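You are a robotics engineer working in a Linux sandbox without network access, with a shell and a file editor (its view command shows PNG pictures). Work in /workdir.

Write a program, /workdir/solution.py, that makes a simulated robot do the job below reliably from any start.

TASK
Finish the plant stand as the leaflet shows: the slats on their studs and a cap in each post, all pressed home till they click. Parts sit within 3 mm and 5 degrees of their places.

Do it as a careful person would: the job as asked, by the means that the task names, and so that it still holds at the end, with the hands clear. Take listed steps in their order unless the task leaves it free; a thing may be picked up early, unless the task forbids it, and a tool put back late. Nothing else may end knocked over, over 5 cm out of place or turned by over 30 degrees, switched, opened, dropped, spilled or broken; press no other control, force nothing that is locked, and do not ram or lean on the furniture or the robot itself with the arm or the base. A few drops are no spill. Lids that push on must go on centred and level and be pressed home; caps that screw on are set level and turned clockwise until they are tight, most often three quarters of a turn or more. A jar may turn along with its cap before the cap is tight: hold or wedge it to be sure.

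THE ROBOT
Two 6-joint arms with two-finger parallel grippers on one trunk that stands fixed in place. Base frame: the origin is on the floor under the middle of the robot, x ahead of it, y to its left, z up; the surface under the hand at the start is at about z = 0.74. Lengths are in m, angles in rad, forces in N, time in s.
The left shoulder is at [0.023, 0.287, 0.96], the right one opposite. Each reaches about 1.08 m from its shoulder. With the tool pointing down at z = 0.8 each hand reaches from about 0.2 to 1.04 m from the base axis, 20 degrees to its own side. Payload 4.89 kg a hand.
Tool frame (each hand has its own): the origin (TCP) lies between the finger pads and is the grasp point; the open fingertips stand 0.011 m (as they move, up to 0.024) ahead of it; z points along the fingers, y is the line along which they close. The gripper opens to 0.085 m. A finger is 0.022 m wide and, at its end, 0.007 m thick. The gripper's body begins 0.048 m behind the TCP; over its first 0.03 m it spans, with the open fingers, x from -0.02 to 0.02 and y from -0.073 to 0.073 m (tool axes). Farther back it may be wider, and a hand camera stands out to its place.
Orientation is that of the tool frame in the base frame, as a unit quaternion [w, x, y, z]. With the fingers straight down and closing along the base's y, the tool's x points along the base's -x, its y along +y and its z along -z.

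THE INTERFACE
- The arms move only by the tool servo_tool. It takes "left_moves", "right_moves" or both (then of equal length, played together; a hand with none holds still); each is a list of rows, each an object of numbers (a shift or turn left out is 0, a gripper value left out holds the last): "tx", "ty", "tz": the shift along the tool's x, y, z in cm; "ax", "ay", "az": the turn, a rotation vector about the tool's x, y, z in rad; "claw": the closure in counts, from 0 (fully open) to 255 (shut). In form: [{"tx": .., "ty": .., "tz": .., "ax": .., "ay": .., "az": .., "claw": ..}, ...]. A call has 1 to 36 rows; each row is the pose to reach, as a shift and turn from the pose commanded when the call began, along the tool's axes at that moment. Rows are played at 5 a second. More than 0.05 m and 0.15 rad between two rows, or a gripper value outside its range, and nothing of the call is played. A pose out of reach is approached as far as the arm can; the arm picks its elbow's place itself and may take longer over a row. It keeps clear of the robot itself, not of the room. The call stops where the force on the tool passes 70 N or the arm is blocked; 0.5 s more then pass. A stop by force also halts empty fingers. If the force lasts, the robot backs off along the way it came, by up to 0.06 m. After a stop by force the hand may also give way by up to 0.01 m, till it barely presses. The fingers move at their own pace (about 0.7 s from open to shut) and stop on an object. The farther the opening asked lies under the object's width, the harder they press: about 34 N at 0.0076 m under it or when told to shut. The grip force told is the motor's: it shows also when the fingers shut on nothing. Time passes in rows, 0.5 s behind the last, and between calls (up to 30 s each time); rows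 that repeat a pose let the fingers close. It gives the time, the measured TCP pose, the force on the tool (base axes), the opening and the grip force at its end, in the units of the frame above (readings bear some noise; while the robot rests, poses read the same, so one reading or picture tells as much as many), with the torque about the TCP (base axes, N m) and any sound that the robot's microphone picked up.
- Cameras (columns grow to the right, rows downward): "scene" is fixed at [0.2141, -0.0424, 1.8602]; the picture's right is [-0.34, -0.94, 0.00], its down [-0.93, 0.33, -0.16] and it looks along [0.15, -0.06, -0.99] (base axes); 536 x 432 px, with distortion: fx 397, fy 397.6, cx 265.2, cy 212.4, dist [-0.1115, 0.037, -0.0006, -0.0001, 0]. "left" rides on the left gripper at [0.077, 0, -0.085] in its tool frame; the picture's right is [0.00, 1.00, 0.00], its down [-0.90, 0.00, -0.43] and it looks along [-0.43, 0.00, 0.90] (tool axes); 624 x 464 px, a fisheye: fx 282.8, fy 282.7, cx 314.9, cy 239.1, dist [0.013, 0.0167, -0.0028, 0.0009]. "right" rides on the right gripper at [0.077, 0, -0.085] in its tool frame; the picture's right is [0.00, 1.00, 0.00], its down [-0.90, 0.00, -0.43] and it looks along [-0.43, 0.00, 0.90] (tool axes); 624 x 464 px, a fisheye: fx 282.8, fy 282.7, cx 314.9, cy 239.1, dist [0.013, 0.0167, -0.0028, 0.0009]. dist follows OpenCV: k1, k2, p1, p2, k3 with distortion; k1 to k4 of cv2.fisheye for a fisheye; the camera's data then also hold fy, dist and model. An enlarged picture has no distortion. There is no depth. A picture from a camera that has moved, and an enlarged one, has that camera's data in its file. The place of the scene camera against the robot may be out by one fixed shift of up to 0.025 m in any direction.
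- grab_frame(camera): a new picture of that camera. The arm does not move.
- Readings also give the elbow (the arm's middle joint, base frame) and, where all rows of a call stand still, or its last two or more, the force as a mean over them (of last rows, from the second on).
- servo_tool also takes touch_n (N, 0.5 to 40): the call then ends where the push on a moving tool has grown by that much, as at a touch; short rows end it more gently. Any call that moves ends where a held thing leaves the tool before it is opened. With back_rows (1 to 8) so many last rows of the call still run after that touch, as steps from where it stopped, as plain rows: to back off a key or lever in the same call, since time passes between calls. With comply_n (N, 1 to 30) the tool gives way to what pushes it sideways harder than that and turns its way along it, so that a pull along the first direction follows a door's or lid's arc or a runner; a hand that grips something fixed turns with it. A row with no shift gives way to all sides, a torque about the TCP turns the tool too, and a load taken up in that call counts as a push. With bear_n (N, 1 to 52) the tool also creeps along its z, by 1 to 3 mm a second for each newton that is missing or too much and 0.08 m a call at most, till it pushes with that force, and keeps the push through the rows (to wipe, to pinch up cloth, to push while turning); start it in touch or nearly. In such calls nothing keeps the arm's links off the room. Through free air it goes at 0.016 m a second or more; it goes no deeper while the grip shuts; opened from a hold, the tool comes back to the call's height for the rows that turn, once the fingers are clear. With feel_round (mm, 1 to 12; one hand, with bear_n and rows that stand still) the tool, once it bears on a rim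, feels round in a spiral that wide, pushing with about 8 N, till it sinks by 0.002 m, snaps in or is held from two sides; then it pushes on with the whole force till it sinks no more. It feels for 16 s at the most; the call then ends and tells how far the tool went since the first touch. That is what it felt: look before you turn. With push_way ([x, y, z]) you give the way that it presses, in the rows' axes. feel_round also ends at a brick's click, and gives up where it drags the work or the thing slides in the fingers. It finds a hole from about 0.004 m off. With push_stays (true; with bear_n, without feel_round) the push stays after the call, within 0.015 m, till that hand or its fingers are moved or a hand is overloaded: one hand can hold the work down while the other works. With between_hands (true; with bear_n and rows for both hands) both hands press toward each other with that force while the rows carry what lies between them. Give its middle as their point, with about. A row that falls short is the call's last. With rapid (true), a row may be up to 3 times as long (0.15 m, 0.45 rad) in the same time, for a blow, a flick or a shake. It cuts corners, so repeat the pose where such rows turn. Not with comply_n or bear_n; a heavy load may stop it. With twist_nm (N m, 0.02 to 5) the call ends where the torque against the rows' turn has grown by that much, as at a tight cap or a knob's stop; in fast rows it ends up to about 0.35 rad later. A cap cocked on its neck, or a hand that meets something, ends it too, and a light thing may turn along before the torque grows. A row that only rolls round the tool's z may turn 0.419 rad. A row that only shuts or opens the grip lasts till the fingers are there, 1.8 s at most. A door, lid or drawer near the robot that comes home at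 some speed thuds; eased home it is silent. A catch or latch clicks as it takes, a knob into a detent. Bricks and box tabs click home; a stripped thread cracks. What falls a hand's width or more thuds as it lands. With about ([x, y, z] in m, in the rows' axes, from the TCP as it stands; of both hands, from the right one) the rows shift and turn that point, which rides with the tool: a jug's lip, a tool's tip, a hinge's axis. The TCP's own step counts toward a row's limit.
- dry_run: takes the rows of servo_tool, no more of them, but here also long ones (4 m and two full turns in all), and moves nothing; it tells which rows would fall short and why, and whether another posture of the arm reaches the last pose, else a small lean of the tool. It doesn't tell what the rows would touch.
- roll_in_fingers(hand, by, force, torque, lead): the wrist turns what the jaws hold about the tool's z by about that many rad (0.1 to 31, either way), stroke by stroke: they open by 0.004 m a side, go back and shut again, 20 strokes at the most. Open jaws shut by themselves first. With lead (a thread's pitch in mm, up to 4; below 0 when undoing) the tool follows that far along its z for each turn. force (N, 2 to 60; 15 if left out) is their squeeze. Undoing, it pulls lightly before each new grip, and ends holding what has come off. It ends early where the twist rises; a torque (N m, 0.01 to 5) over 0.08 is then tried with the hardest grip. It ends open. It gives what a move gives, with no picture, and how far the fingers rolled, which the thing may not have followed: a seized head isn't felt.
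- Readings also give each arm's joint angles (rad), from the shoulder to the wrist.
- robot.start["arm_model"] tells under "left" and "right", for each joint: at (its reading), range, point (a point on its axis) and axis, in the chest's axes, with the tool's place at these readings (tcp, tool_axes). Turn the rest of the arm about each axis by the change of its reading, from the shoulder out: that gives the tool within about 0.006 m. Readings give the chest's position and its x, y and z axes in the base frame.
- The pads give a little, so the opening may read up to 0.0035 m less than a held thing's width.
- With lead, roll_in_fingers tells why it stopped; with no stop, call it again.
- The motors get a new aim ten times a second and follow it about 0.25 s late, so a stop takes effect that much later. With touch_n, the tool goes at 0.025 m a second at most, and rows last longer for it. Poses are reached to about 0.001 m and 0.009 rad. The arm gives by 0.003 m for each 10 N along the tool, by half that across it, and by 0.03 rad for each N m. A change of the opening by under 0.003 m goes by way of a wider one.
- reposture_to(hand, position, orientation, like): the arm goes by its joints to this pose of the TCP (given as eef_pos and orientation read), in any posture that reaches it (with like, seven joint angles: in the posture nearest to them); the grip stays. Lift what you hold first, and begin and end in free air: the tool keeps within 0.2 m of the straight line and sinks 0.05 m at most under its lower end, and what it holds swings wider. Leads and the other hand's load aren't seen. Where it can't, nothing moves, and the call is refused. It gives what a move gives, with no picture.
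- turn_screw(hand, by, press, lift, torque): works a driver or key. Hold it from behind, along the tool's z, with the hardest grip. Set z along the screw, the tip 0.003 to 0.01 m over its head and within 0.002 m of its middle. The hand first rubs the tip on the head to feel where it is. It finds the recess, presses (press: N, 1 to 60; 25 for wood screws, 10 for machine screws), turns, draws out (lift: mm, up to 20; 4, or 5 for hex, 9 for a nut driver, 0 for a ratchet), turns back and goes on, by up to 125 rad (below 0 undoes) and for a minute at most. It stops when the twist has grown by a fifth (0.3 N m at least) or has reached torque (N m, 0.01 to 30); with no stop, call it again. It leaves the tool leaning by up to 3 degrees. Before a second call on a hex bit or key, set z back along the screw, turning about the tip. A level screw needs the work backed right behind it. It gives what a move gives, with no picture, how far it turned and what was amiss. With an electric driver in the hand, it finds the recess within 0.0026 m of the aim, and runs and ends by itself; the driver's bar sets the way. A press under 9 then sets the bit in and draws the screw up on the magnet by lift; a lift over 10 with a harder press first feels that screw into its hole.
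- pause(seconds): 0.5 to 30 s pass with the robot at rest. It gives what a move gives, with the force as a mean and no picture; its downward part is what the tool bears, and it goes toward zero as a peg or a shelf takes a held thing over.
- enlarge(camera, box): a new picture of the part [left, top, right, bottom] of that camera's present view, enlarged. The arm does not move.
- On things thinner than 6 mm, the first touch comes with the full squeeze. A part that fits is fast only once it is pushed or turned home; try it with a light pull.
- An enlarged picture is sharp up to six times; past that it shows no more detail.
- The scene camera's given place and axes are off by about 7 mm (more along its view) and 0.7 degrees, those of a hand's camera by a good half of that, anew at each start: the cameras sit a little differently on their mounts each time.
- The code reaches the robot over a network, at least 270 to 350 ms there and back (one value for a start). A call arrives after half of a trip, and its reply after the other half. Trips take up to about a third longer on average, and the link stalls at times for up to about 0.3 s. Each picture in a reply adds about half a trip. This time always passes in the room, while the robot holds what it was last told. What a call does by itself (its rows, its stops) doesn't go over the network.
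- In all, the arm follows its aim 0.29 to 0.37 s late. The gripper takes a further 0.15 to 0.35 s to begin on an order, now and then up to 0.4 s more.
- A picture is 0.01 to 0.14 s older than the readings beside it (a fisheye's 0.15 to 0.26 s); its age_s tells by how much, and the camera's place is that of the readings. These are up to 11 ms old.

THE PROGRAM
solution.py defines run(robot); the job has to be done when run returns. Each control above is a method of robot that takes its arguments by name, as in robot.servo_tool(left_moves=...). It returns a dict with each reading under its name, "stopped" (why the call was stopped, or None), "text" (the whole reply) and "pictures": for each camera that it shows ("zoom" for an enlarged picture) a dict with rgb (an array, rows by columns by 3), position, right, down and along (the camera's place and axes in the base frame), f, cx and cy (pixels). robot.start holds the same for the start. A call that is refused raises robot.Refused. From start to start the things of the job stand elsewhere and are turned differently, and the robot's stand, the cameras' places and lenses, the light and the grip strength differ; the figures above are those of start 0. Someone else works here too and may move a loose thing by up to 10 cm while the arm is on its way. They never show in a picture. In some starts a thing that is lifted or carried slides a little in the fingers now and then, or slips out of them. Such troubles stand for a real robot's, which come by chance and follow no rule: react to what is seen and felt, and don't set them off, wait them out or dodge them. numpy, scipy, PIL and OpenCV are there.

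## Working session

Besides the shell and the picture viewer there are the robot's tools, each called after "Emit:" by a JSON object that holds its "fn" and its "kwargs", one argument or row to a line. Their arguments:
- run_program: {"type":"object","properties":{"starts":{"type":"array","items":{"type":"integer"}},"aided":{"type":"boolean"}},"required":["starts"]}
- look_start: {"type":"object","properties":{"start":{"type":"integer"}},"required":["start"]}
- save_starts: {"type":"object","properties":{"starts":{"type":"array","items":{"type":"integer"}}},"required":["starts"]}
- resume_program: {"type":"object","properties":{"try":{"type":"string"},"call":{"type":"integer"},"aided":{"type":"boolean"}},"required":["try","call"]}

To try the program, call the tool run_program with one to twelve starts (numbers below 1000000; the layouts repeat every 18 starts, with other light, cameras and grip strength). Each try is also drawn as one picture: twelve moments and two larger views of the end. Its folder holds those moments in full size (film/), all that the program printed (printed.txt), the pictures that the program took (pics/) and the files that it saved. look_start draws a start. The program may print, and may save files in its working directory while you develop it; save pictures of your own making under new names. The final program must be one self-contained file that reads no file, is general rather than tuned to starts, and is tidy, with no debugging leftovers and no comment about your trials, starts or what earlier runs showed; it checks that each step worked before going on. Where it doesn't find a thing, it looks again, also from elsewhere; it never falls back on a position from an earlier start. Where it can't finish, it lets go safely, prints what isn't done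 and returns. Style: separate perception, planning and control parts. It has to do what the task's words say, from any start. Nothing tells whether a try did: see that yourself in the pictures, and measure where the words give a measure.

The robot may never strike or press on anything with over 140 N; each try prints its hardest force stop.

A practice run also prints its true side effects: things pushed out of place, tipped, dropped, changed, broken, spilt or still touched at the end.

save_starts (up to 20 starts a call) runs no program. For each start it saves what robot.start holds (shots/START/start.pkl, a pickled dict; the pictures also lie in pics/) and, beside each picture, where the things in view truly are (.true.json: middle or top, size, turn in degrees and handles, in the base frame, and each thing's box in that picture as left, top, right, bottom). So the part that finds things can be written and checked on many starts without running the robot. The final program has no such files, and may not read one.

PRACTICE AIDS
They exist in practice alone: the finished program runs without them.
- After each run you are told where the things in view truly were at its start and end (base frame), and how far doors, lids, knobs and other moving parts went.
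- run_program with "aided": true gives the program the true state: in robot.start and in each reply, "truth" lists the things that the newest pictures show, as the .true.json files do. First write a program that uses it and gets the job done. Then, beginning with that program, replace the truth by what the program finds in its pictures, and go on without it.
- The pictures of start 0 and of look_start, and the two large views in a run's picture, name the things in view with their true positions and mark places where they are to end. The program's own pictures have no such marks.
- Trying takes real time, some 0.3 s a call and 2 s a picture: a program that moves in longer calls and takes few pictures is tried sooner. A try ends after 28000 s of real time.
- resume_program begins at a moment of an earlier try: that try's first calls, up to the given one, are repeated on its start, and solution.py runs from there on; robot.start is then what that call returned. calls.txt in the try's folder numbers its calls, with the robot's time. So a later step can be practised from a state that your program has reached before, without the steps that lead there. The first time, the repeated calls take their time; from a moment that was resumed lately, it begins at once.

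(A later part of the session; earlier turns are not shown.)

```bash
cd /workdir; sed -n 520,630p src/p2.py; cat src/p3.py
```

```text
    return sorted((view for view in views if view.contains(view.project(point), border=8)), key=grain)[:4]


def measure_part(scene, part, views):
    """The fit of a loose part that is about where it is thought to be."""
    around, point = scene.surroundings(part.kind, without=part), part.boxes().centres.mean(0)
    views = closest_views(views, point, around.screens)
    if not views:
        return Fit(part.pose)
    if part.kind is SLAT:
        return measure_slat(views, part.pose, around)
    level, askew = measure_cap(views, point, scene.supports(), around), fit_cap(part.pose, views, around, askew=True)
    return askew if askew.agreement > level.agreement + 0.15 else level


def admit(scene, part):
    """Add a newly seen part to the scene, unless something else takes up its place."""
    if part.boxes().gap_to(scene.loose() + scene.assembly() + TRUNK) > -0.006:
        scene.parts.append(part)


def update_parts(scene, views, centre, half_x, half_y):
    """In a region of the bench: measure the known parts anew, forget those that are gone and add new ones."""
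    sheet = Sheet(make_pose(scene.board[:3, :3], (*centre[:2], scene.board[2, 3] + 0.006)), half_x, half_y, 0.002)
    for part in sorted(scene.parts, key=lambda part: distance(part.pose, sheet.pose)):
        if (np.abs(transform(inverse(sheet.pose), part.pose[:3, 3])[:2]) < (half_x, half_y)).all():
            fit = measure_part(scene, part, views)
            part.agreement = fit.agreement
            if fit.agreement > PLAUSIBLE:
                part.pose = fit.pose
            elif judge_part(part.kind, part.pose, views, scene.surroundings(part.kind, part)).edges >= FEWEST_EDGES:
                scene.parts.remove(part)
    for kind, spot in (SLAT, spot_slats), (CAP, spot_caps):
        around = scene.surroundings(kind)
        around.screens = around.screens.grown(0.004)
        for score, pose in spot(sheet, *sheet.mosaic(views, [kind.colour], around)):
            part = Part(kind, resting(kind, make_pose(pose[:3, :3]), *pose[:2, 3], scene.board[2, 3]))
            if part.boxes().gap_to(scene.loose()) > -0.016:
                fit = measure_part(scene, part, views)
                if fit.agreement > PLAUSIBLE:
                    admit(scene, Part(kind, fit.pose, fit.agreement))
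                elif score > 0.7:
                    admit(scene, part)


def carve(scene, kind, views, centre, half=0.22, cell=0.004):
    """For a block of space over the bench: how well the views agree on the kind's colour in each cell.

    Also gives the matrix that takes a cell's indices to its place.
    """
    around = scene.surroundings(kind)
    around.screens = around.screens.grown(0.002)
    floor = make_pose(scene.board[:3, :3], (*centre[:2], min(scene.supports())))
    sheets = [Sheet(floor @ shift(z=cell * level), half, half, cell) for level in range(round(0.2 / cell))]
    layers = (sheet.mosaic(views, [kind.colour], around) for sheet in sheets)
    evidence = np.array([(colour - 0.5) * count / (count + 2) for colour, count in layers]).T
    places = make_pose(floor[:3, :3] * cell, sheets[0].point(0, 0))
    return ndimage.gaussian_filter(evidence, 0.007 / cell, mode="constant", cval=-0.2), places


def trace_slat(evidence, places):
    """The pose, but for its roll, of the line of a slat's length that runs through the best cells."""
    reach = round(SLAT.shape.halves[0, 0] / np.linalg.norm(places[:3, 0]))
    strong = np.argwhere(evidence >= min(0.4 * evidence.max(), evidence.max()))
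    first, second = strong[np.random.default_rng(0).integers(len(strong), size=(2, 6000))]
    ways = unit(second - first + 0.001 * X)
    lines = first[:, None] + ways[:, None] * np.arange(-2 * reach, 2 * reach + 1)[:, None]
    values = ndimage.map_coordinates(evidence, lines.transpose(2, 0, 1), order=1, cval=-0.2)
    scores = ndimage.uniform_filter1d(values, 2 * reach + 1, axis=1, mode="constant", cval=-0.2)
    line, step = np.unravel_index(scores.argmax(), scores.shape)
    along = unit(places[:3, :3] @ ways[line])
    side = unit(np.cross(Z + 0.001 * Y, along))
    return make_pose(np.array([along, side, np.cross(along, side)]).T, transform(places, lines[line, step]))


def find_fallen(scene, kind, views, centre):
    """Look near a point for a part that may lean on something or lie on the stand, and add it to the scene."""
    evidence, places = carve(scene, kind, views, centre)
    cells, around = transform(places, np.moveaxis(np.indices(evidence.shape), 0, -1)), scene.surroundings(kind)
    for _ in range(3):
        if evidence.max() < 0.02:
            return
        if kind is SLAT:
            guess = trace_slat(evidence, places)
            fit = best_fit([measure_slat(closest_views(views, guess[:3, 3]), guess @ shift(x=slide), around)
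                            for slide in (0, 0.014, -0.014)])
        else:
            guess = shift(*cells.reshape(-1, 3)[evidence.argmax()])
            fit = measure_cap(closest_views(views, guess[:3, 3]), guess[:3, 3],
                              guess[2, 3] - np.array([0.009, 0.014, 0.019]), around, askew=True)
        if fit.agreement > PLAUSIBLE:
            return admit(scene, Part(kind, fit.pose, fit.agreement))
        evidence[(np.abs(transform(inverse(guess), cells)) < kind.shape.halves[0] + 0.01).all(-1)] = -0.2


def measure_held(kind, expected, tool, view):
    """The fit of a part in the fingers, where it may have slid along the pads and turned between them."""
    spread = [0.004, 0.0007, 0.002 if kind is SLAT else 0.0007, 0.005, 0.1, 0.005]
    slides = (0, 0.005, -0.005, 0.01, -0.01) + ((0.016, -0.016, 0.022, -0.022) if kind is SLAT else ())
    fits = []
    for pitch, slide in itertools.product((0, 0.12, -0.12, 0.3, -0.3), slides):
        start = tool @ shift(x=slide) @ turn(Y, pitch) @ inverse(tool) @ expected
        fits.append(fit_part(kind, start, [view], spread, spans=(0.003, 0.002, 0.0012, 0.0008, 0.0008),
                             axes=tool[:3, :3]))
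        if fits[-1].agreement > CONVINCING and (kind is CAP or fits[-1].ring_agreement > 0.5):
            break
    return best_fit(fits)


# =====================================================================================================
# Planning
# =====================================================================================================

FINGERS_DOWN = turn(Y, math.pi)
SIGHT_LINE = unit(np.array([-0.24, 0.0, 1.0]))
APPROACH = 0.05
LIFT = 0.03
ENTRY_GAP = 0.004
RELEASE = 0.0036
CRUISING_HEIGHTS = (0, 0.86, 0.9, 0.95, 1.0, 1.07)
TIPPING = math.radians(42)


def backed(pose, by):
    return pose @ shift(z=-by)


def lean(pose):
    return angle_between(pose[:3, 2], -Z)


@functools.cache
def attitudes():
    """Tool orientations to choose from: every yaw, upright or leaning to any side."""
    leans = [np.eye(4)] + [turn((math.cos(way), math.sin(way), 0), amount)
                           for amount in (0.22, 0.45, 0.7) for way in np.radians(np.arange(0, 360, 45))]
    return [leaning @ turn(Z, yaw) @ FINGERS_DOWN for leaning in leans for yaw in np.radians(np.arange(0, 360, 30))]


# ----- The arm


def rods(*links):
    """Boxes around links, each given as (start, end, radius)."""
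    starts, ends, radii = (np.array(field) for field in zip(*links))
    along = unit(ends - starts)
    side = unit(np.cross(along, Z + 0.001 * X))
    halves = np.stack([np.linalg.norm(ends - starts, axis=1) / 2, 0.9 * radii, 0.9 * radii], 1)
    return Boxes((starts + ends) / 2, halves, np.stack([along, side, np.cross(along, side)], 2), margins=0.005)


@dataclass
class Posture:
    roll: float       # the last joint's angle
    strain: float     # 0 at ease, 1 at the limit for plans; what lies beyond is kept for corrections
    joints: tuple     # shoulder, elbow, first wrist joint, wrist centre
    axes: tuple       # toward the upper arm's side, along the middle wrist joint, along the tool

    def links(self):
        """Base, shoulder, upper arm, elbow, forearm and the three links of the wrist."""
        (shoulder, elbow, bend, wrist), (side, middle, tool) = self.joints, self.axes
        return rods((shoulder - 0.16 * Z, shoulder + 0.07 * Z, 0.068), (shoulder, shoulder + 0.2 * side, 0.06),
                    (shoulder + 0.138 * side, elbow + 0.138 * side, 0.05),
                    (elbow - 0.05 * side, elbow + 0.2 * side, 0.06), (elbow, bend, 0.042),
                    (bend - 0.05 * side, bend + 0.134 * side, 0.04), (wrist - 0.16 * middle, wrist, 0.04),
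                    (wrist - 0.06 * tool, wrist + 0.1 * tool, 0.04))


class Arm:
    """An arm's kinematics in its elbow-up posture, with the lengths taken from the robot's own model."""

    def __init__(self, model, chest):
        points, axes = transform(chest, model["point"]), np.array(model["axis"]) @ chest[:3, :3].T
        wrist = points[5] + axes[5] * ((points[6] - points[5]) @ axes[5])
        self.shoulder, self.offset = points[0], (wrist - points[0]) @ axes[1]
        self.upper, self.fore, self.drop = (np.linalg.norm(np.cross(end - start, axes[1])) for start, end in
                                            ((points[1], points[3]), (points[3], points[4]), (points[4], wrist)))
        self.tool = np.linalg.norm(transform(chest, model["tcp"]) - wrist)
        self.parking = self.pose_at(np.array([0.5, math.copysign(0.48, self.shoulder[1]), 1.2]), -Z, 0.0)

    def _wrist(self, position, axis):
        """The wrist centre, the normal of the arm's plane and the axis of the middle wrist joint."""
        wrist = position - self.tool * axis
        x, y, _ = wrist - self.shoulder
        heading = math.atan2(y, x) - math.asin(self.offset / max(math.hypot(x, y), abs(self.offset)))
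        cos, sin = math.cos(heading), math.sin(heading)
        middle = np.array([-axis[2] * cos, -axis[2] * sin, axis[0] * cos + axis[1] * sin])
        return wrist, np.array([-sin, cos, 0.0]), middle / math.sqrt(middle @ middle)

    def pose_at(self, position, axis, roll):
        middle = self._wrist(position, axis)[2]
        return make_pose(np.array([-middle, np.cross(middle, axis), axis]).T, position) @ turn(Z, roll)

    def roll(self, pose):
        middle = self._wrist(pose[:3, 3], pose[:3, 2])[2]
        return math.atan2(middle @ pose[:3, 1], -middle @ pose[:3, 0])

    def posture(self, pose):
        """How the arm stands with the tool at this pose; None where it cannot."""
        wrist, normal, middle = self._wrist(pose[:3, 3], pose[:3, 2])
        ahead, roll = np.array([normal[1], -normal[0], 0.0]), self.roll(pose)
        bend = wrist - self.drop * middle - self.offset * normal
        out, up = (bend - self.shoulder) @ ahead, bend[2] - self.shoulder[2]
        fold = math.acos(max(-1, min(1, (out ** 2 + up ** 2 - self.upper ** 2 - self.fore ** 2)
                                     / (2 * self.upper * self.fore))))
        if not 0.2 < fold < 2.75 or abs(roll) > 3.0 or out < 0.03:
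            return None
        rise = math.atan2(up, out) + math.atan2(self.fore * math.sin(fold), self.upper + self.fore * math.cos(fold))
        elbow = self.shoulder + self.upper * (math.cos(rise) * ahead + math.sin(rise) * Z)
        strain = max(0.0, (0.95 - fold) / 0.5, (fold - 2.2) / 0.4, (abs(roll) - 2.0) / 0.85, (0.2 - out) / 0.12)
        return Posture(roll, strain, (self.shoulder, elbow, bend, wrist),
                       (math.copysign(1, self.offset) * normal, middle, pose[:3, 2]))

    def crossing(self, pose):
        """A cost for reaching over toward the other arm."""
        return max(0.0, 0.2 - pose[1, 3] / self.shoulder[1] * 0.6)

    def shape(self, pose):
        posture = self.posture(pose)
        return hand_shape(FULL_OPENING).at(pose) + (posture.links() if posture else Boxes())


# ----- Grasps


@dataclass(eq=False)
class Grasp:
    tool: np.ndarray     # the tool's pose in the part's axes
    width: float
    off_centre: float
    cost: float


@functools.cache
def grasps_of(kind):
    """Every way to hold the part between two opposite faces, cheaper the more of the pads bears on them."""
    if kind is SLAT:
        holds, slides = [(1, SLAT.shape), (2, SLAT.shape)], np.arange(-3, 4) * 0.03
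    else:
        end_to_end = Boxes.spanning([(-0.01, 0.01, -0.01, 0.01, -CAP.top - CAP.engagement, CAP.top)])
        holds, slides = [(0, CAP.shape[:1]), (1, CAP.shape[:1]), (2, end_to_end)], np.arange(-1, 2) * 0.006
    pad = np.mgrid[-0.0105:0.011:0.001, 0:1, -0.0195:0:0.001].reshape(3, -1).T
    grasps = []
    for (index, held), way, angle in itertools.product(holds, (1, -1), np.radians(np.arange(0, 360, 6))):
        closing, first, width = way * np.eye(3)[index], np.eye(3)[index - 2], 2 * held.halves[0, index]
        attitude = make_pose(np.array([first, closing, np.cross(first, closing)]).T, held.centres[0]) @ turn(Y, angle)
        if kind is SLAT and abs(attitude[0, 2]) > 0.6:
            continue
        for slide, depth in itertools.product(slides, np.array([4.5, 3, 1.5, 0, -2, -3.5, -5, -7, -9]) / 1000):
            tips = (shift(x=slide) @ attitude if kind is SLAT else attitude @ shift(x=slide)) @ shift(z=depth)
            square_millimetres = (np.abs(transform(tips, pad) - held.centres) <= held.halves).all(1).sum()
            if square_millimetres >= 40:
                cost = max(0.0, 1 - square_millimetres / 195) + 15 * (abs(slide) + 0.0045 - depth)
                grasps.append(Grasp(backed(tips, fingertip(width)), width, abs(slide), cost))
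    return grasps


@dataclass(eq=False)
class Transfer:
    """One hand's way to take a part to a goal, which is its seat or else a free place on the board."""
    side: str
    part: Part
    grasp: Grasp
    opening: float
    goal: np.ndarray
    seat: Seat | None
    cost: float


def entry_and_overhead(kind, goal, grip, stand):
    """The tool poses just before the part enters its seat, and from where the camera sees both apart."""
    entry = shift(z=kind.engagement + ENTRY_GAP) @ goal
    short = stand[2, 3] + POST_TOPS[:, 2].max() + 0.015 - kind.shape.at(entry).corners()[..., 2].min()
    return entry @ grip, backed(entry @ grip, max(0.045, short / math.cos(lean(entry @ grip))))


class Planner:
    """Plans for one arm among given obstacles."""

    def __init__(self, side, arm, scene, obstacles):
        self.side, self.arm, self.scene, self.obstacles = side, arm, scene, obstacles
        self._openings = {}

    def gap(self, pose, gear, strain=math.inf):
        """The least room around the arm and the `gear` on its tool; -1 where the arm cannot go."""
        posture = self.arm.posture(pose)
        if posture is None or posture.strain > strain:
            return -1.0
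        hand, links = gear.at(pose), posture.links()
        gap = (hand + links[3:]).gap_to(self.obstacles)
        own = min(hand.gap_to(links[:5], enough=0.001), links[5:].gap_to(links[:3], enough=0.001))
        return gap if own > 0 else min(gap, own)

    def allows(self, poses, gear, room=0.0):
        return all(self.gap(pose, gear, strain=1) >= room for pose in poses)

    # ----- Routes

    def _leg(self, start, goal):
        """Poses along a straight line on which the last joint turns evenly, so that it stays within its range."""
        rolls = [self.arm.roll(start), self.arm.roll(goal)]
        sweep = abs(rolls[1] - rolls[0]) + angle_between(start[:3, 2], goal[:3, 2])
        count = max(1, math.ceil(distance(start, goal) / 0.03), math.ceil(sweep / 0.12))
        blends = [(share, start + share * (goal - start)) for share in np.arange(1, count) / count]
        return [self.arm.pose_at(blend[:3, 3], unit(blend[:3, 2]), np.interp(share, (0, 1), rolls))
                for share, blend in blends] + [goal, goal]

    def _raised(self, pose, height, inward):
        toward_shoulder = unit((self.arm.shoulder - pose[:3, 3]) * (1, 1, 0))
        return shift(*max(0.0, height - pose[2, 3]) * (Z + inward * toward_shoulder)) @ pose

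    def _overhang(self, path):
        """How far, at worst, the tool comes nearer to the bench's edge than suits a load at its height."""
        places = np.array([pose[:3, 3] for pose in path])
        return (0.5 * (places[:, 2] - self.scene.board[2, 3]) - self.scene.inside_bench(places)).max()

    def route(self, start, goal, gear, laden=False, room=0.014):
        """Poses from start to goal that keep `room` free, or near the ends as much as these have; None if none."""
        ends = [(end, self.gap(end, gear)) for end in (start, goal)]
        if ends[1][1] < -0.01:
            return None

        def clear(pose):
            needed = min([room] + [gap - 0.001 + 0.1 * distance(pose, end) for end, gap in ends])
            return self.gap(pose, gear) >= needed

        hub = self.arm.pose_at(np.array([0.5, self.arm.shoulder[1] / 3, 1.05]), -Z,
                               (self.arm.roll(start) + self.arm.roll(goal)) / 2)
        def paths():
            for through, inward, height in itertools.product(([], [hub]), (0, 0.4, -0.4, 1), CRUISING_HEIGHTS):
                corners = [start, self._raised(start, height, inward), *through, self._raised(goal, height, inward), goal]
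                yield [pose for before, after in itertools.pairwise(corners) if not np.allclose(before, after)
                       for pose in self._leg(before, after)] or [goal]

        least = max(0.0, self._overhang([start, goal])) + 0.005
        ordered = sorted(paths(), key=lambda path: max(least, self._overhang(path))) if laden else paths()
        return next((path for path in ordered if all(map(clear, path[::4])) and all(map(clear, path))), None)

    # ----- Places to look and to press from

    def viewpoints(self, target, reach, gear, now, earlier=(), vary_roll=False):
        """A few (cost, tool pose) that show the target from about `reach` away and unlike the earlier views."""
        options = []
        for attitude, stretch in itertools.product(attitudes(), (1.0, 1.3, 1.7)):
            sight = attitude[:3, :3] @ SIGHT_LINE
            pose = shift(*target - stretch * reach * sight - (attitude @ CAMERA_MOUNT)[:3, 3]) @ attitude
            posture = self.arm.posture(pose)
            if posture is None or posture.strain > 1 or pose[2, 3] > 1.2:
                continue
            cost = (abs(angle_between(sight, -Z) - 0.35) + 0.4 * lean(pose) + 2 * (stretch - 1)
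                    + 0.3 * posture.strain + 0.08 * abs(posture.roll - self.arm.roll(now)) + self.arm.crossing(pose))
            for view in earlier:
                cost += 2 * math.exp(-(angle_between(sight, unit(target - view.origin)) / 0.4) ** 2)
                cost += vary_roll * math.exp(-angle_between(pose[:3, 1], view.pose[:3, 0]) ** 2)
            options.append((cost, pose))
        around = target + 0.018 * np.array([Z, X, Y, -X, -Y])
        screens, floor = self.scene.assembly(), self.scene.off_bench()
        screens = screens[[screens[index:index + 1].gap_to(Boxes([target], [(0.02,) * 3])) > 0
                           for index in range(len(screens))]]
        free = (option for option in sorted(options, key=lambda option: option[0])
                if self.allows([option[1]], gear, room=0.025))

        def spoilt(eye):
            return (3 * screens.crossed_by(eye, around) + 1.5 * floor.crossed_by(eye, around, beyond=9)).mean()

        return [(cost + spoilt((pose @ CAMERA_MOUNT)[:3, 3]), pose) for cost, pose in itertools.islice(free, 40)]

    def pressing(self, point, now):
        """The tool pose at which the shut fingertips rest on a point from above; None if there is none."""
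        options = []
        for attitude in [make_pose(now[:3, :3]), *attitudes()]:
            lowest = np.clip(-attitude[2, :2] / 0.1, -1, 1) * (PAD_HALF_WIDTH, 0.007)
            pose = shift(*point) @ attitude @ shift(-lowest[0], -lowest[1], -fingertip(0))
            options.append((3 * lean(pose) + turn_between(pose, now), pose))
        return next((pose for _, pose in sorted(options, key=lambda option: option[0])
                     if self.allows([shift(z=0.004) @ pose, shift(z=0.02) @ pose], hand_shape(0))), None)

    # ----- Transfers

    def _opening(self, part, grasp):
        """The widest useful opening with which the hand gets to this grasp; None if it cannot."""
        if (part, grasp) not in self._openings:
            tool, found = part.pose @ grasp.tool, None
            for opening in grasp.width + np.array([0.007, 0.014, 0.022]):
                if not self.allows([backed(tool, by) for by in (0, APPROACH / 2, APPROACH)],
                                   hand_shape(grasp.width, opening)):
                    break
                found = opening
            self._openings[part, grasp] = found if self.arm.posture(shift(z=LIFT) @ tool) else None
        return self._openings[part, grasp]

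    def way_in(self, kind, goal, grip, width, seated, strain=1):
        """The tool pose from which a held part is lowered onto its goal; None if the hand cannot get it there."""
        tool = goal @ grip
        above = entry_and_overhead(kind, goal, grip, self.scene.stand) if seated else [shift(z=LIFT) @ tool]
        gear = hand_shape(width, width + (RELEASE if seated else 3 * RELEASE))
        return above[-1] if all(self.gap(pose, gear, strain) >= 0 for pose in (tool, backed(tool, LIFT), *above)) else None

    def _has_routes(self, plan, above):
        tool, grasp = plan.part.pose @ plan.grasp.tool, plan.grasp
        laden = hand_shape(grasp.width) + plan.part.kind.shape.at(inverse(grasp.tool))
        return (self.route(self.arm.parking, backed(tool, APPROACH), hand_shape(plan.opening))
                and self.route(shift(z=LIFT) @ tool, above, laden))

    def transfer(self, part, goals, seat=None):
        """The cheapest way to take the part to one of the goals, which differ only in yaw; None if there is none."""
        grasps = grasps_of(part.kind)
        tools = np.array([grasp.tool for grasp in grasps])
        taking, giving = (np.arccos(np.clip(-(pose @ tools)[:, 2, 2], -1, 1)) for pose in (part.pose, goals[0]))
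        costs = np.array([grasp.cost for grasp in grasps]) + 0.5 * (taking + giving) + taking ** 2 + giving ** 2
        if seat:
            costs += 2 * giving + 1.5 * np.maximum(0, -(goals[0] @ tools)[:, 2, 0])
            costs[[grasp.off_centre > 0.04 for grasp in grasps]] = math.inf
        costs[np.maximum(taking, giving) > (0.65 if seat else 1.05)] = math.inf
        best = None
        for index in np.argsort(costs):
            if costs[index] >= (best.cost if best else math.inf):
                break
            grasp = grasps[index]
            before = self.arm.posture(part.pose @ grasp.tool)
            for goal in goals if before and before.strain <= 1 else ():
                after = self.arm.posture(goal @ grasp.tool)
                if after is None or after.strain > 1:
                    continue
                cost = (costs[index] + 0.2 * (before.strain + after.strain) + 0.05 * abs(after.roll - before.roll)
                        + self.arm.crossing(part.pose) + self.arm.crossing(goal))
                opening = None if best and cost >= best.cost else self._opening(part, grasp)
                above = self.way_in(part.kind, goal, grasp.tool, grasp.width, bool(seat)) if opening else None
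                if above is not None:
                    cost += 2500 * (grasp.width + 0.022 - opening) ** 2
                    plan = Transfer(self.side, part, grasp, opening, goal, seat, cost)
                    if (best is None or cost < best.cost) and self._has_routes(plan, above):
                        best = plan
        return best


def ways_to_lay(kind):
    """As (tilt when it is let go, tilt in which it settles, stops that it may still need on the way to its seat)."""
    level = np.eye(4)
    if kind is SLAT:
        return [(level, level, 0)] + [(turn(X, way * TIPPING), level, 0) for way in (1, -1)]
    return [(level, level, 0)] + [(tilt, tilt, 1) for tilt in CAP.alike(turn(Y, CAP_LYING))]


def free_places(scene, part, tilt, near):
    """Lists of poses, one list a place, in which the part can rest on the board with room around it."""
    others = scene.loose(without=part) + Boxes.spanning([(-0.11, 0.11, -0.185, 0.185, 0, 0.15)]).at(scene.stand)
    places = []
    for x, y in itertools.product(np.arange(-0.14, 0.11, 0.04), np.arange(-0.36, 0.37, 0.04)):
        poses = [resting(part.kind, turn(Z, k * math.pi / 2) @ tilt, x, y, 0) for k in range(4)]
        poses = [scene.board @ pose for pose in poses
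                 if (np.abs(part.kind.shape.at(pose).corners()[..., :2]) < BOARD.halves[0, :2] - 0.004).all()]
        rooms = [part.kind.shape.at(pose).gap_to(others, enough=0.06) for pose in poses]
        if max(rooms, default=0) > 0.015:
            roomy = [pose for pose, room in zip(poses, rooms) if room > max(rooms) - 0.005]
            places.append((distance(roomy[0], near) - 8 * max(rooms), roomy))
    chosen = []
    for _, poses in sorted(places, key=lambda place: place[0]):
        if all(distance(poses[0], other[0]) > 0.1 for other in chosen):
            chosen.append(poses)
    return chosen


def parts_for(scene, seat):
    """The loose parts that fit the seat, first the one that leaves the shortest ways for all the rest."""
    parts, seats = scene.loose_parts(seat.kind), scene.empty_seats(seat.kind)
    ways = np.array([[distance(part.pose, scene.stand @ other.place) for other in seats] for part in parts])
    ways = ways.reshape(len(parts), len(seats))
    meant = [parts[row] for row, column in zip(*linear_sum_assignment(ways ** 2)) if seats[column] is seat]
    return sorted(parts, key=lambda part: (part.failures, part not in meant, distance(part.pose, scene.stand @ seat.place)))


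def plan_transfer(planners, part, seat, stops=2):
    """Straight to the seat if one grasp serves both ends; else to the first of at most so many stops on the board."""
    def cheapest(goals, seated=None):
        plans = (planner.transfer(part, goals, seated) for planner in planners)
        return min(filter(None, plans), key=lambda plan: plan.cost, default=None)

    scene = planners[0].scene
    home = scene.stand @ seat.place
    plan = cheapest(part.kind.alike(home), seat)
    if plan:
        return plan
    for tilt, settled, further in ways_to_lay(part.kind):
        for goals in free_places(scene, part, tilt, home) if further < stops else ():
            plans = filter(None, (cheapest([goal]) for goal in goals))
            for plan in sorted(plans, key=lambda plan: plan.cost):
                lying = make_pose(plan.goal[:3, :3]) @ inverse(tilt) @ settled
                lying = resting(part.kind, lying, *plan.goal[:2, 3], scene.board[2, 3])
                if plan_transfer(planners, Part(part.kind, lying), seat, further):
                    return plan
    return None
```

```bash
cd /workdir; cat src/p4.py; cat dev/hook.py
```

```text
# =====================================================================================================
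# Control
# =====================================================================================================

LONGEST_ROW, WIDEST_ROW = 0.047, 0.14
TOUCH = 5.0


class Setback(Exception):
    """A step has not worked."""


class Link:
    """The calls to the robot, with its latest readings and all that it has heard."""

    def __init__(self, robot):
        self.robot, self.readings, self.sounds = robot, dict(robot.start), []

    def call(self, name, **arguments):
        try:
            reply = getattr(self.robot, name)(**arguments)
        except self.robot.Refused as refusal:
            raise Setback(f"the robot refused a call ({refusal})") from refusal
        self.readings.update(reply)
        self.sounds += [line for line in reply["text"].splitlines() if line.startswith("heard")]
        return reply

    def heard(self, word, since):
        return any(word in sound for sound in self.sounds[since:])


@dataclass
class Load:
    part: Part
    grip: np.ndarray     # the tool's pose in the part's axes
    width: float

    def boxes(self):
        return self.part.kind.shape.at(inverse(self.grip))


class Hand:
    """One arm with its gripper and camera."""

    def __init__(self, link, side):
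        self.link, self.side = link, side
        start = link.robot.start
        self.arm = Arm(start["arm_model"][side], make_pose(np.array(start["chest axes"]).T, start["chest position"]))
        self.cast, self.mount_error, self.bias = colour_cast(start["pictures"][side]), np.zeros(6), np.zeros(3)
        self.load = None
        self.first_view = self._view(start["pictures"][side])

    @property
    def pose(self):
        """The tool's pose, brought into line with the place that its camera reports."""
        w, *vector = self.link.readings[f"{self.side}_orientation"]
        return make_pose(Rotation.from_quat([*vector, w]).as_matrix(),
                         self.link.readings[f"{self.side}_eef_pos"] + self.bias)

    @property
    def opening(self):
        return self.link.readings[f"{self.side}_width"]

    def holds(self):
        return self.load is not None and -0.005 < self.opening - self.load.width < 0.003

    def gear(self, opening=None):
        """The boxes that ride on the tool, also while the fingers go to a new opening."""
        shape = hand_shape(self.opening, self.opening if opening is None else opening)
        return shape + self.load.boxes() if self.load else shape

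    # ----- Moves

    def _play(self, poses, opening=None, **options):
        """Play one row for each pose; gives the reason if the call was stopped."""
        now, rows = self.pose, []
        for pose in poses:
            values = difference(now, pose) * (100, 100, 100, 1, 1, 1)
            rows.append(dict(zip(("tx", "ty", "tz", "ax", "ay", "az"), values.tolist())))
            if opening is not None:
                rows[-1]["claw"] = round(255 * (1 - opening / FULL_OPENING))
        stopped = self.link.call("servo_tool", **{f"{self.side}_moves": rows}, **options)["stopped"]
        if self.load and not self.holds():
            raise Setback(f"the {self.load.part.kind.name} has left the fingers")
        return stopped

    def follow(self, path, opening=None):
        """Go through the poses, one a row, in calls that each start from the measured pose."""
        while path:
            stretch, path = path[:18], path[18:]
            rows = [row for before, after in itertools.pairwise([self.pose, *stretch, stretch[-1]])
                    for row in straight(before, after, LONGEST_ROW, WIDEST_ROW)]
            stopped = self._play(rows, opening)
            if stopped:
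                raise Setback(f"the {self.side} arm was {stopped}")
            if distance(self.pose, stretch[-1]) > 0.03 or turn_between(self.pose, stretch[-1]) > 0.1:
                raise Setback(f"the {self.side} arm fell short of its way")

    def move(self, goal, step=0.015, opening=None):
        self.follow(straight(self.pose, goal, step, 0.08), opening)

    def settle(self, goal, tolerance):
        """Correct the tool's pose until it reads the goal."""
        for _ in range(4):
            if distance(self.pose, goal) < tolerance and turn_between(self.pose, goal) < 10 * tolerance:
                return
            self.move(goal)
        if distance(self.pose, goal) > 0.003:
            raise Setback(f"the {self.side} arm does not get to its pose")

    def feel(self, goal, force=TOUCH, step=0.003):
        """Go slowly toward the goal until the tool pushes with this force; gives the way that is left."""
        way = goal[:3, 3] - self.pose[:3, 3]
        step = max(step, np.linalg.norm(way) / 34)
        self._play(straight(self.pose, goal, step, 0.02) + [goal], touch_n=force)
        return float((goal[:3, 3] - self.pose[:3, 3]) @ unit(way))

    def set_opening(self, opening):
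        for _ in range(2):
            self._play([self.pose] * 2, opening)
            if opening == 0 or abs(self.opening - opening) < 0.002:
                return

    def let_go(self, spare):
        width, self.load = self.opening, None
        self.set_opening(min(FULL_OPENING, width + spare))

    # ----- Pictures

    def _view(self, picture):
        return View(picture, self.mount_error, self.cast, blind_spots(self.opening).at(self.pose))

    def picture(self, around=None):
        """A new view: the whole picture, or an enlargement that takes in these points."""
        if around is None:
            picture = self.link.call("grab_frame", camera=self.side)["pictures"][self.side]
        else:
            lens, size = self.first_view, np.array(self.first_view.rgb.shape[1::-1])
            pixels = lens.project(transform(lens.pose @ inverse(self.pose @ CAMERA_MOUNT), around))
            pixels = np.clip(pixels[pixels[:, 0] > -999], 0, size)
            half = np.clip(np.ptp(pixels, axis=0).max() / 2 + 8, 45, 200)
            middle = np.clip((pixels.min(0) + pixels.max(0)) / 2, half, size - half)
            box = [int(value) for value in (*middle - half, *middle + half)]
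            picture = self.link.call("enlarge", camera=self.side, box=box)["pictures"]["zoom"]
        self.bias = self.bias + 0.5 * (View(picture).reported @ inverse(CAMERA_MOUNT) - self.pose)[:3, 3]
        return self._view(picture)


# ===== development hook (not part of the final program)
import pickle as _pickle, time as _time, traceback as _tb
np.set_printoptions(precision=1, suppress=True, linewidth=200)
_LIMIT = 9999
_LOG = []
_REC = []
_T0 = _time.time()
def _say(*a):
    _LOG.append(' '.join(str(x) for x in a))
def _pack(r):
    r = dict(r)
    if r.get('pictures'):
        r['pictures'] = {k: {**v, 'rgb': None} for k, v in r['pictures'].items()}
    return r
_TRUTH = {'things': []}
_call = Link.call
class _Enough(Exception): pass
def _c(self, name, **a):
    if len(_REC) >= _LIMIT: raise _Enough()
    try:
        r = _call(self, name, **a)
    except Setback as e:
        _REC.append((name, a, str(e))); raise
    _REC.append((name, a, _pack(r)))
    if r.get('truth'): _TRUTH['things'] = r['truth']
    ex = [l for l in r['text'].splitlines() if not l.startswith(('clock', 'left_', 'right_', 'chest', 'truth')) and 'as much as was asked' not in l and 'joints allow' not in l]
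    if name == 'servo_tool' and ex: _say('      #%d' % len(_REC), r['clock'], ex)
    return r
Link.call = _c
def _err(name, pose, off=0.0):
    c = transform(pose, (0, 0, off)); T = [t for t in _TRUTH['things'] if name in t['name']]
    if not T: return ''
    t = min(T, key=lambda t: np.linalg.norm(t['centre'] - c))
    return 'err%s yaw%.0f/%.0f tilt%.0f/%.0f' % ((c - t['centre']) * 1000, np.degrees(np.arctan2(pose[1, 0], pose[0, 0])), t['yaw'], np.degrees(angle_between(pose[:3, 2], Z)), t['tilt'])
def _perr(kind, pose): return _err(kind.name, pose, -0.0065 if kind is CAP else 0)
def _wrap(owner, name, after):
    f = owner[name] if isinstance(owner, dict) else getattr(owner, name)
    def g(*a, **k):
        t = _time.time(); r = f(*a, **k); m = after(r, *a, **k)
        if m is not None: _say('#%d %s' % (len(_REC), name), m, '(%.0fs)' % (_time.time() - t) if _time.time() - t > 3 and isinstance(owner, dict) else '')
        return r
    if isinstance(owner, dict): owner[name] = g
    else: setattr(owner, name, g)
_G = globals()
_wrap(_G, 'find_stand', lambda r, *a: '%.2f %s' % (r[1], r[0][:2, 3] * 1000))
_wrap(_G, 'calibrate', lambda r, s, st: 'n%d mount%s typ%.2f z%.1f %s' % (len(s), r[1] * 1000, r[2], r[0][2, 3] * 1000, _err('frame', r[0], .0735)))
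_wrap(_G, 'find_board', lambda r, v, st: difference(st, r)[[0, 1, 5]] * 1000)
def _fit(kind, r): return 'ag%.2f/%.2f n%d %s z%.1f tilt%.0f %s' % (r.agreement, r.ring_agreement, r.edges, r.pose[:2, 3] * 1000, r.pose[2, 3] * 1000, np.degrees(angle_between(r.pose[:3, 2], Z)), _perr(kind, r.pose) if r.edges else '')
_wrap(_G, 'measure_part', lambda r, sc, part, V: '   %s %s %s' % (part.kind.name, part.pose[:3, 3] * 1000, _fit(part.kind, r)))
_wrap(_G, 'admit', lambda r, sc, part: '%s %s ag%.2f %s %s' % (part.kind.name, part.pose[:3, 3] * 1000, part.agreement, part in sc.parts, _perr(part.kind, part.pose)))
_ff = find_fallen
_SNAPS = []
def find_fallen(scene, kind, views, centre):
    _SNAPS.append((len(_REC), kind.name, centre, scene.stand, scene.board, scene.bench_limits, [s.filled for s in scene.seats], [(p.kind.name, p.pose) for p in scene.parts], [v.pose for v in views], [v.cast for v in views]))
    n = len(scene.parts); t = _time.time(); _ff(scene, kind, views, centre)
    _say('#%d find_fallen %s %s +%d (%.0fs)' % (len(_REC), kind.name, centre * 1000, len(scene.parts) - n, _time.time() - t))
_wrap(_G, 'update_parts', lambda r, sc, *a: '%d slats %d caps' % (sum(p.kind is SLAT for p in sc.parts), sum(p.kind is CAP for p in sc.parts)))
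_wrap(_G, 'measure_held', lambda r, kind, exp, tool, view: 'ag%.2f/%.2f n%d d%s %s' % (r.agreement, r.ring_agreement, r.edges, np.r_[(r.pose - exp)[:3, 3] @ tool[:3, :3], rotation_vector(r.pose[:3, :3] @ exp[:3, :3].T) @ tool[:3, :3]] * 1000, _perr(kind, r.pose)))
_rs = relocate_stand
def relocate_stand(scene, views, hidden_by=Boxes()):
    b = scene.stand; n = _rs(scene, views, hidden_by)
    _say('#%d relocate n%d moved%s %s' % (len(_REC), n, difference(b, scene.stand)[[0, 1, 5]] * 1000, _err('frame', scene.stand, .0735))); return n
_wrap(_G, 'plan_transfer', lambda r, P, part, seat, stops=2: None if stops < 2 else '=== %s ' % seat.name + ('None' if r is None else '%s %s lean%.0f/%.0f open%.0f cost%.2f' % (r.side, 'seat' if r.seat else 'stage%s' % (r.goal[:2, 3] * 1000), np.degrees(lean(part.pose @ r.grasp.tool)), np.degrees(lean(r.goal @ r.grasp.tool)), r.opening * 1000, r.cost)))
_wrap(Hand, 'feel', lambda r, h, goal, force=TOUCH, **k: '  F%g left%.1f off%s f%s' % (force, r * 1000, (h.pose - goal)[:3, 3] * 1000, np.array(h.link.readings[h.side + '_contact_force'])))
_wrap(Hand, 'settle', lambda r, h, goal, tol: '  off%s bias%s' % (difference(goal, h.pose) * 1000, h.bias * 1000) if tol < .0005 else None)
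_wrap(Hand, 'set_opening', lambda r, h, w: '  %.1f -> %.1f f%s' % (w * 1000, h.opening * 1000, np.array(h.link.readings[h.side + '_contact_force'])) if w or h.opening > .002 else None)
_print = print
def print(*a):
    _say('!!', *a); _print('#%d' % len(_REC), *a)
_run = run
def run(robot):
    try:
        _run(robot)
    except _Enough:
        _print('cut at the call limit')
    except Exception:
        _say(_tb.format_exc()); _print(_tb.format_exc()[-1500:])
    finally:
        if type(robot).__name__ != 'Replay':
            with open('log.txt', 'w') as f: f.write('\n'.join(_LOG) + '\n')
            with open('snaps.pkl', 'wb') as f: _pickle.dump(_SNAPS, f)
            with open('rec.pkl', 'wb') as f: _pickle.dump((_pack(robot.start), _REC, _LOG), f)
        _print('calls', len(_REC))
```

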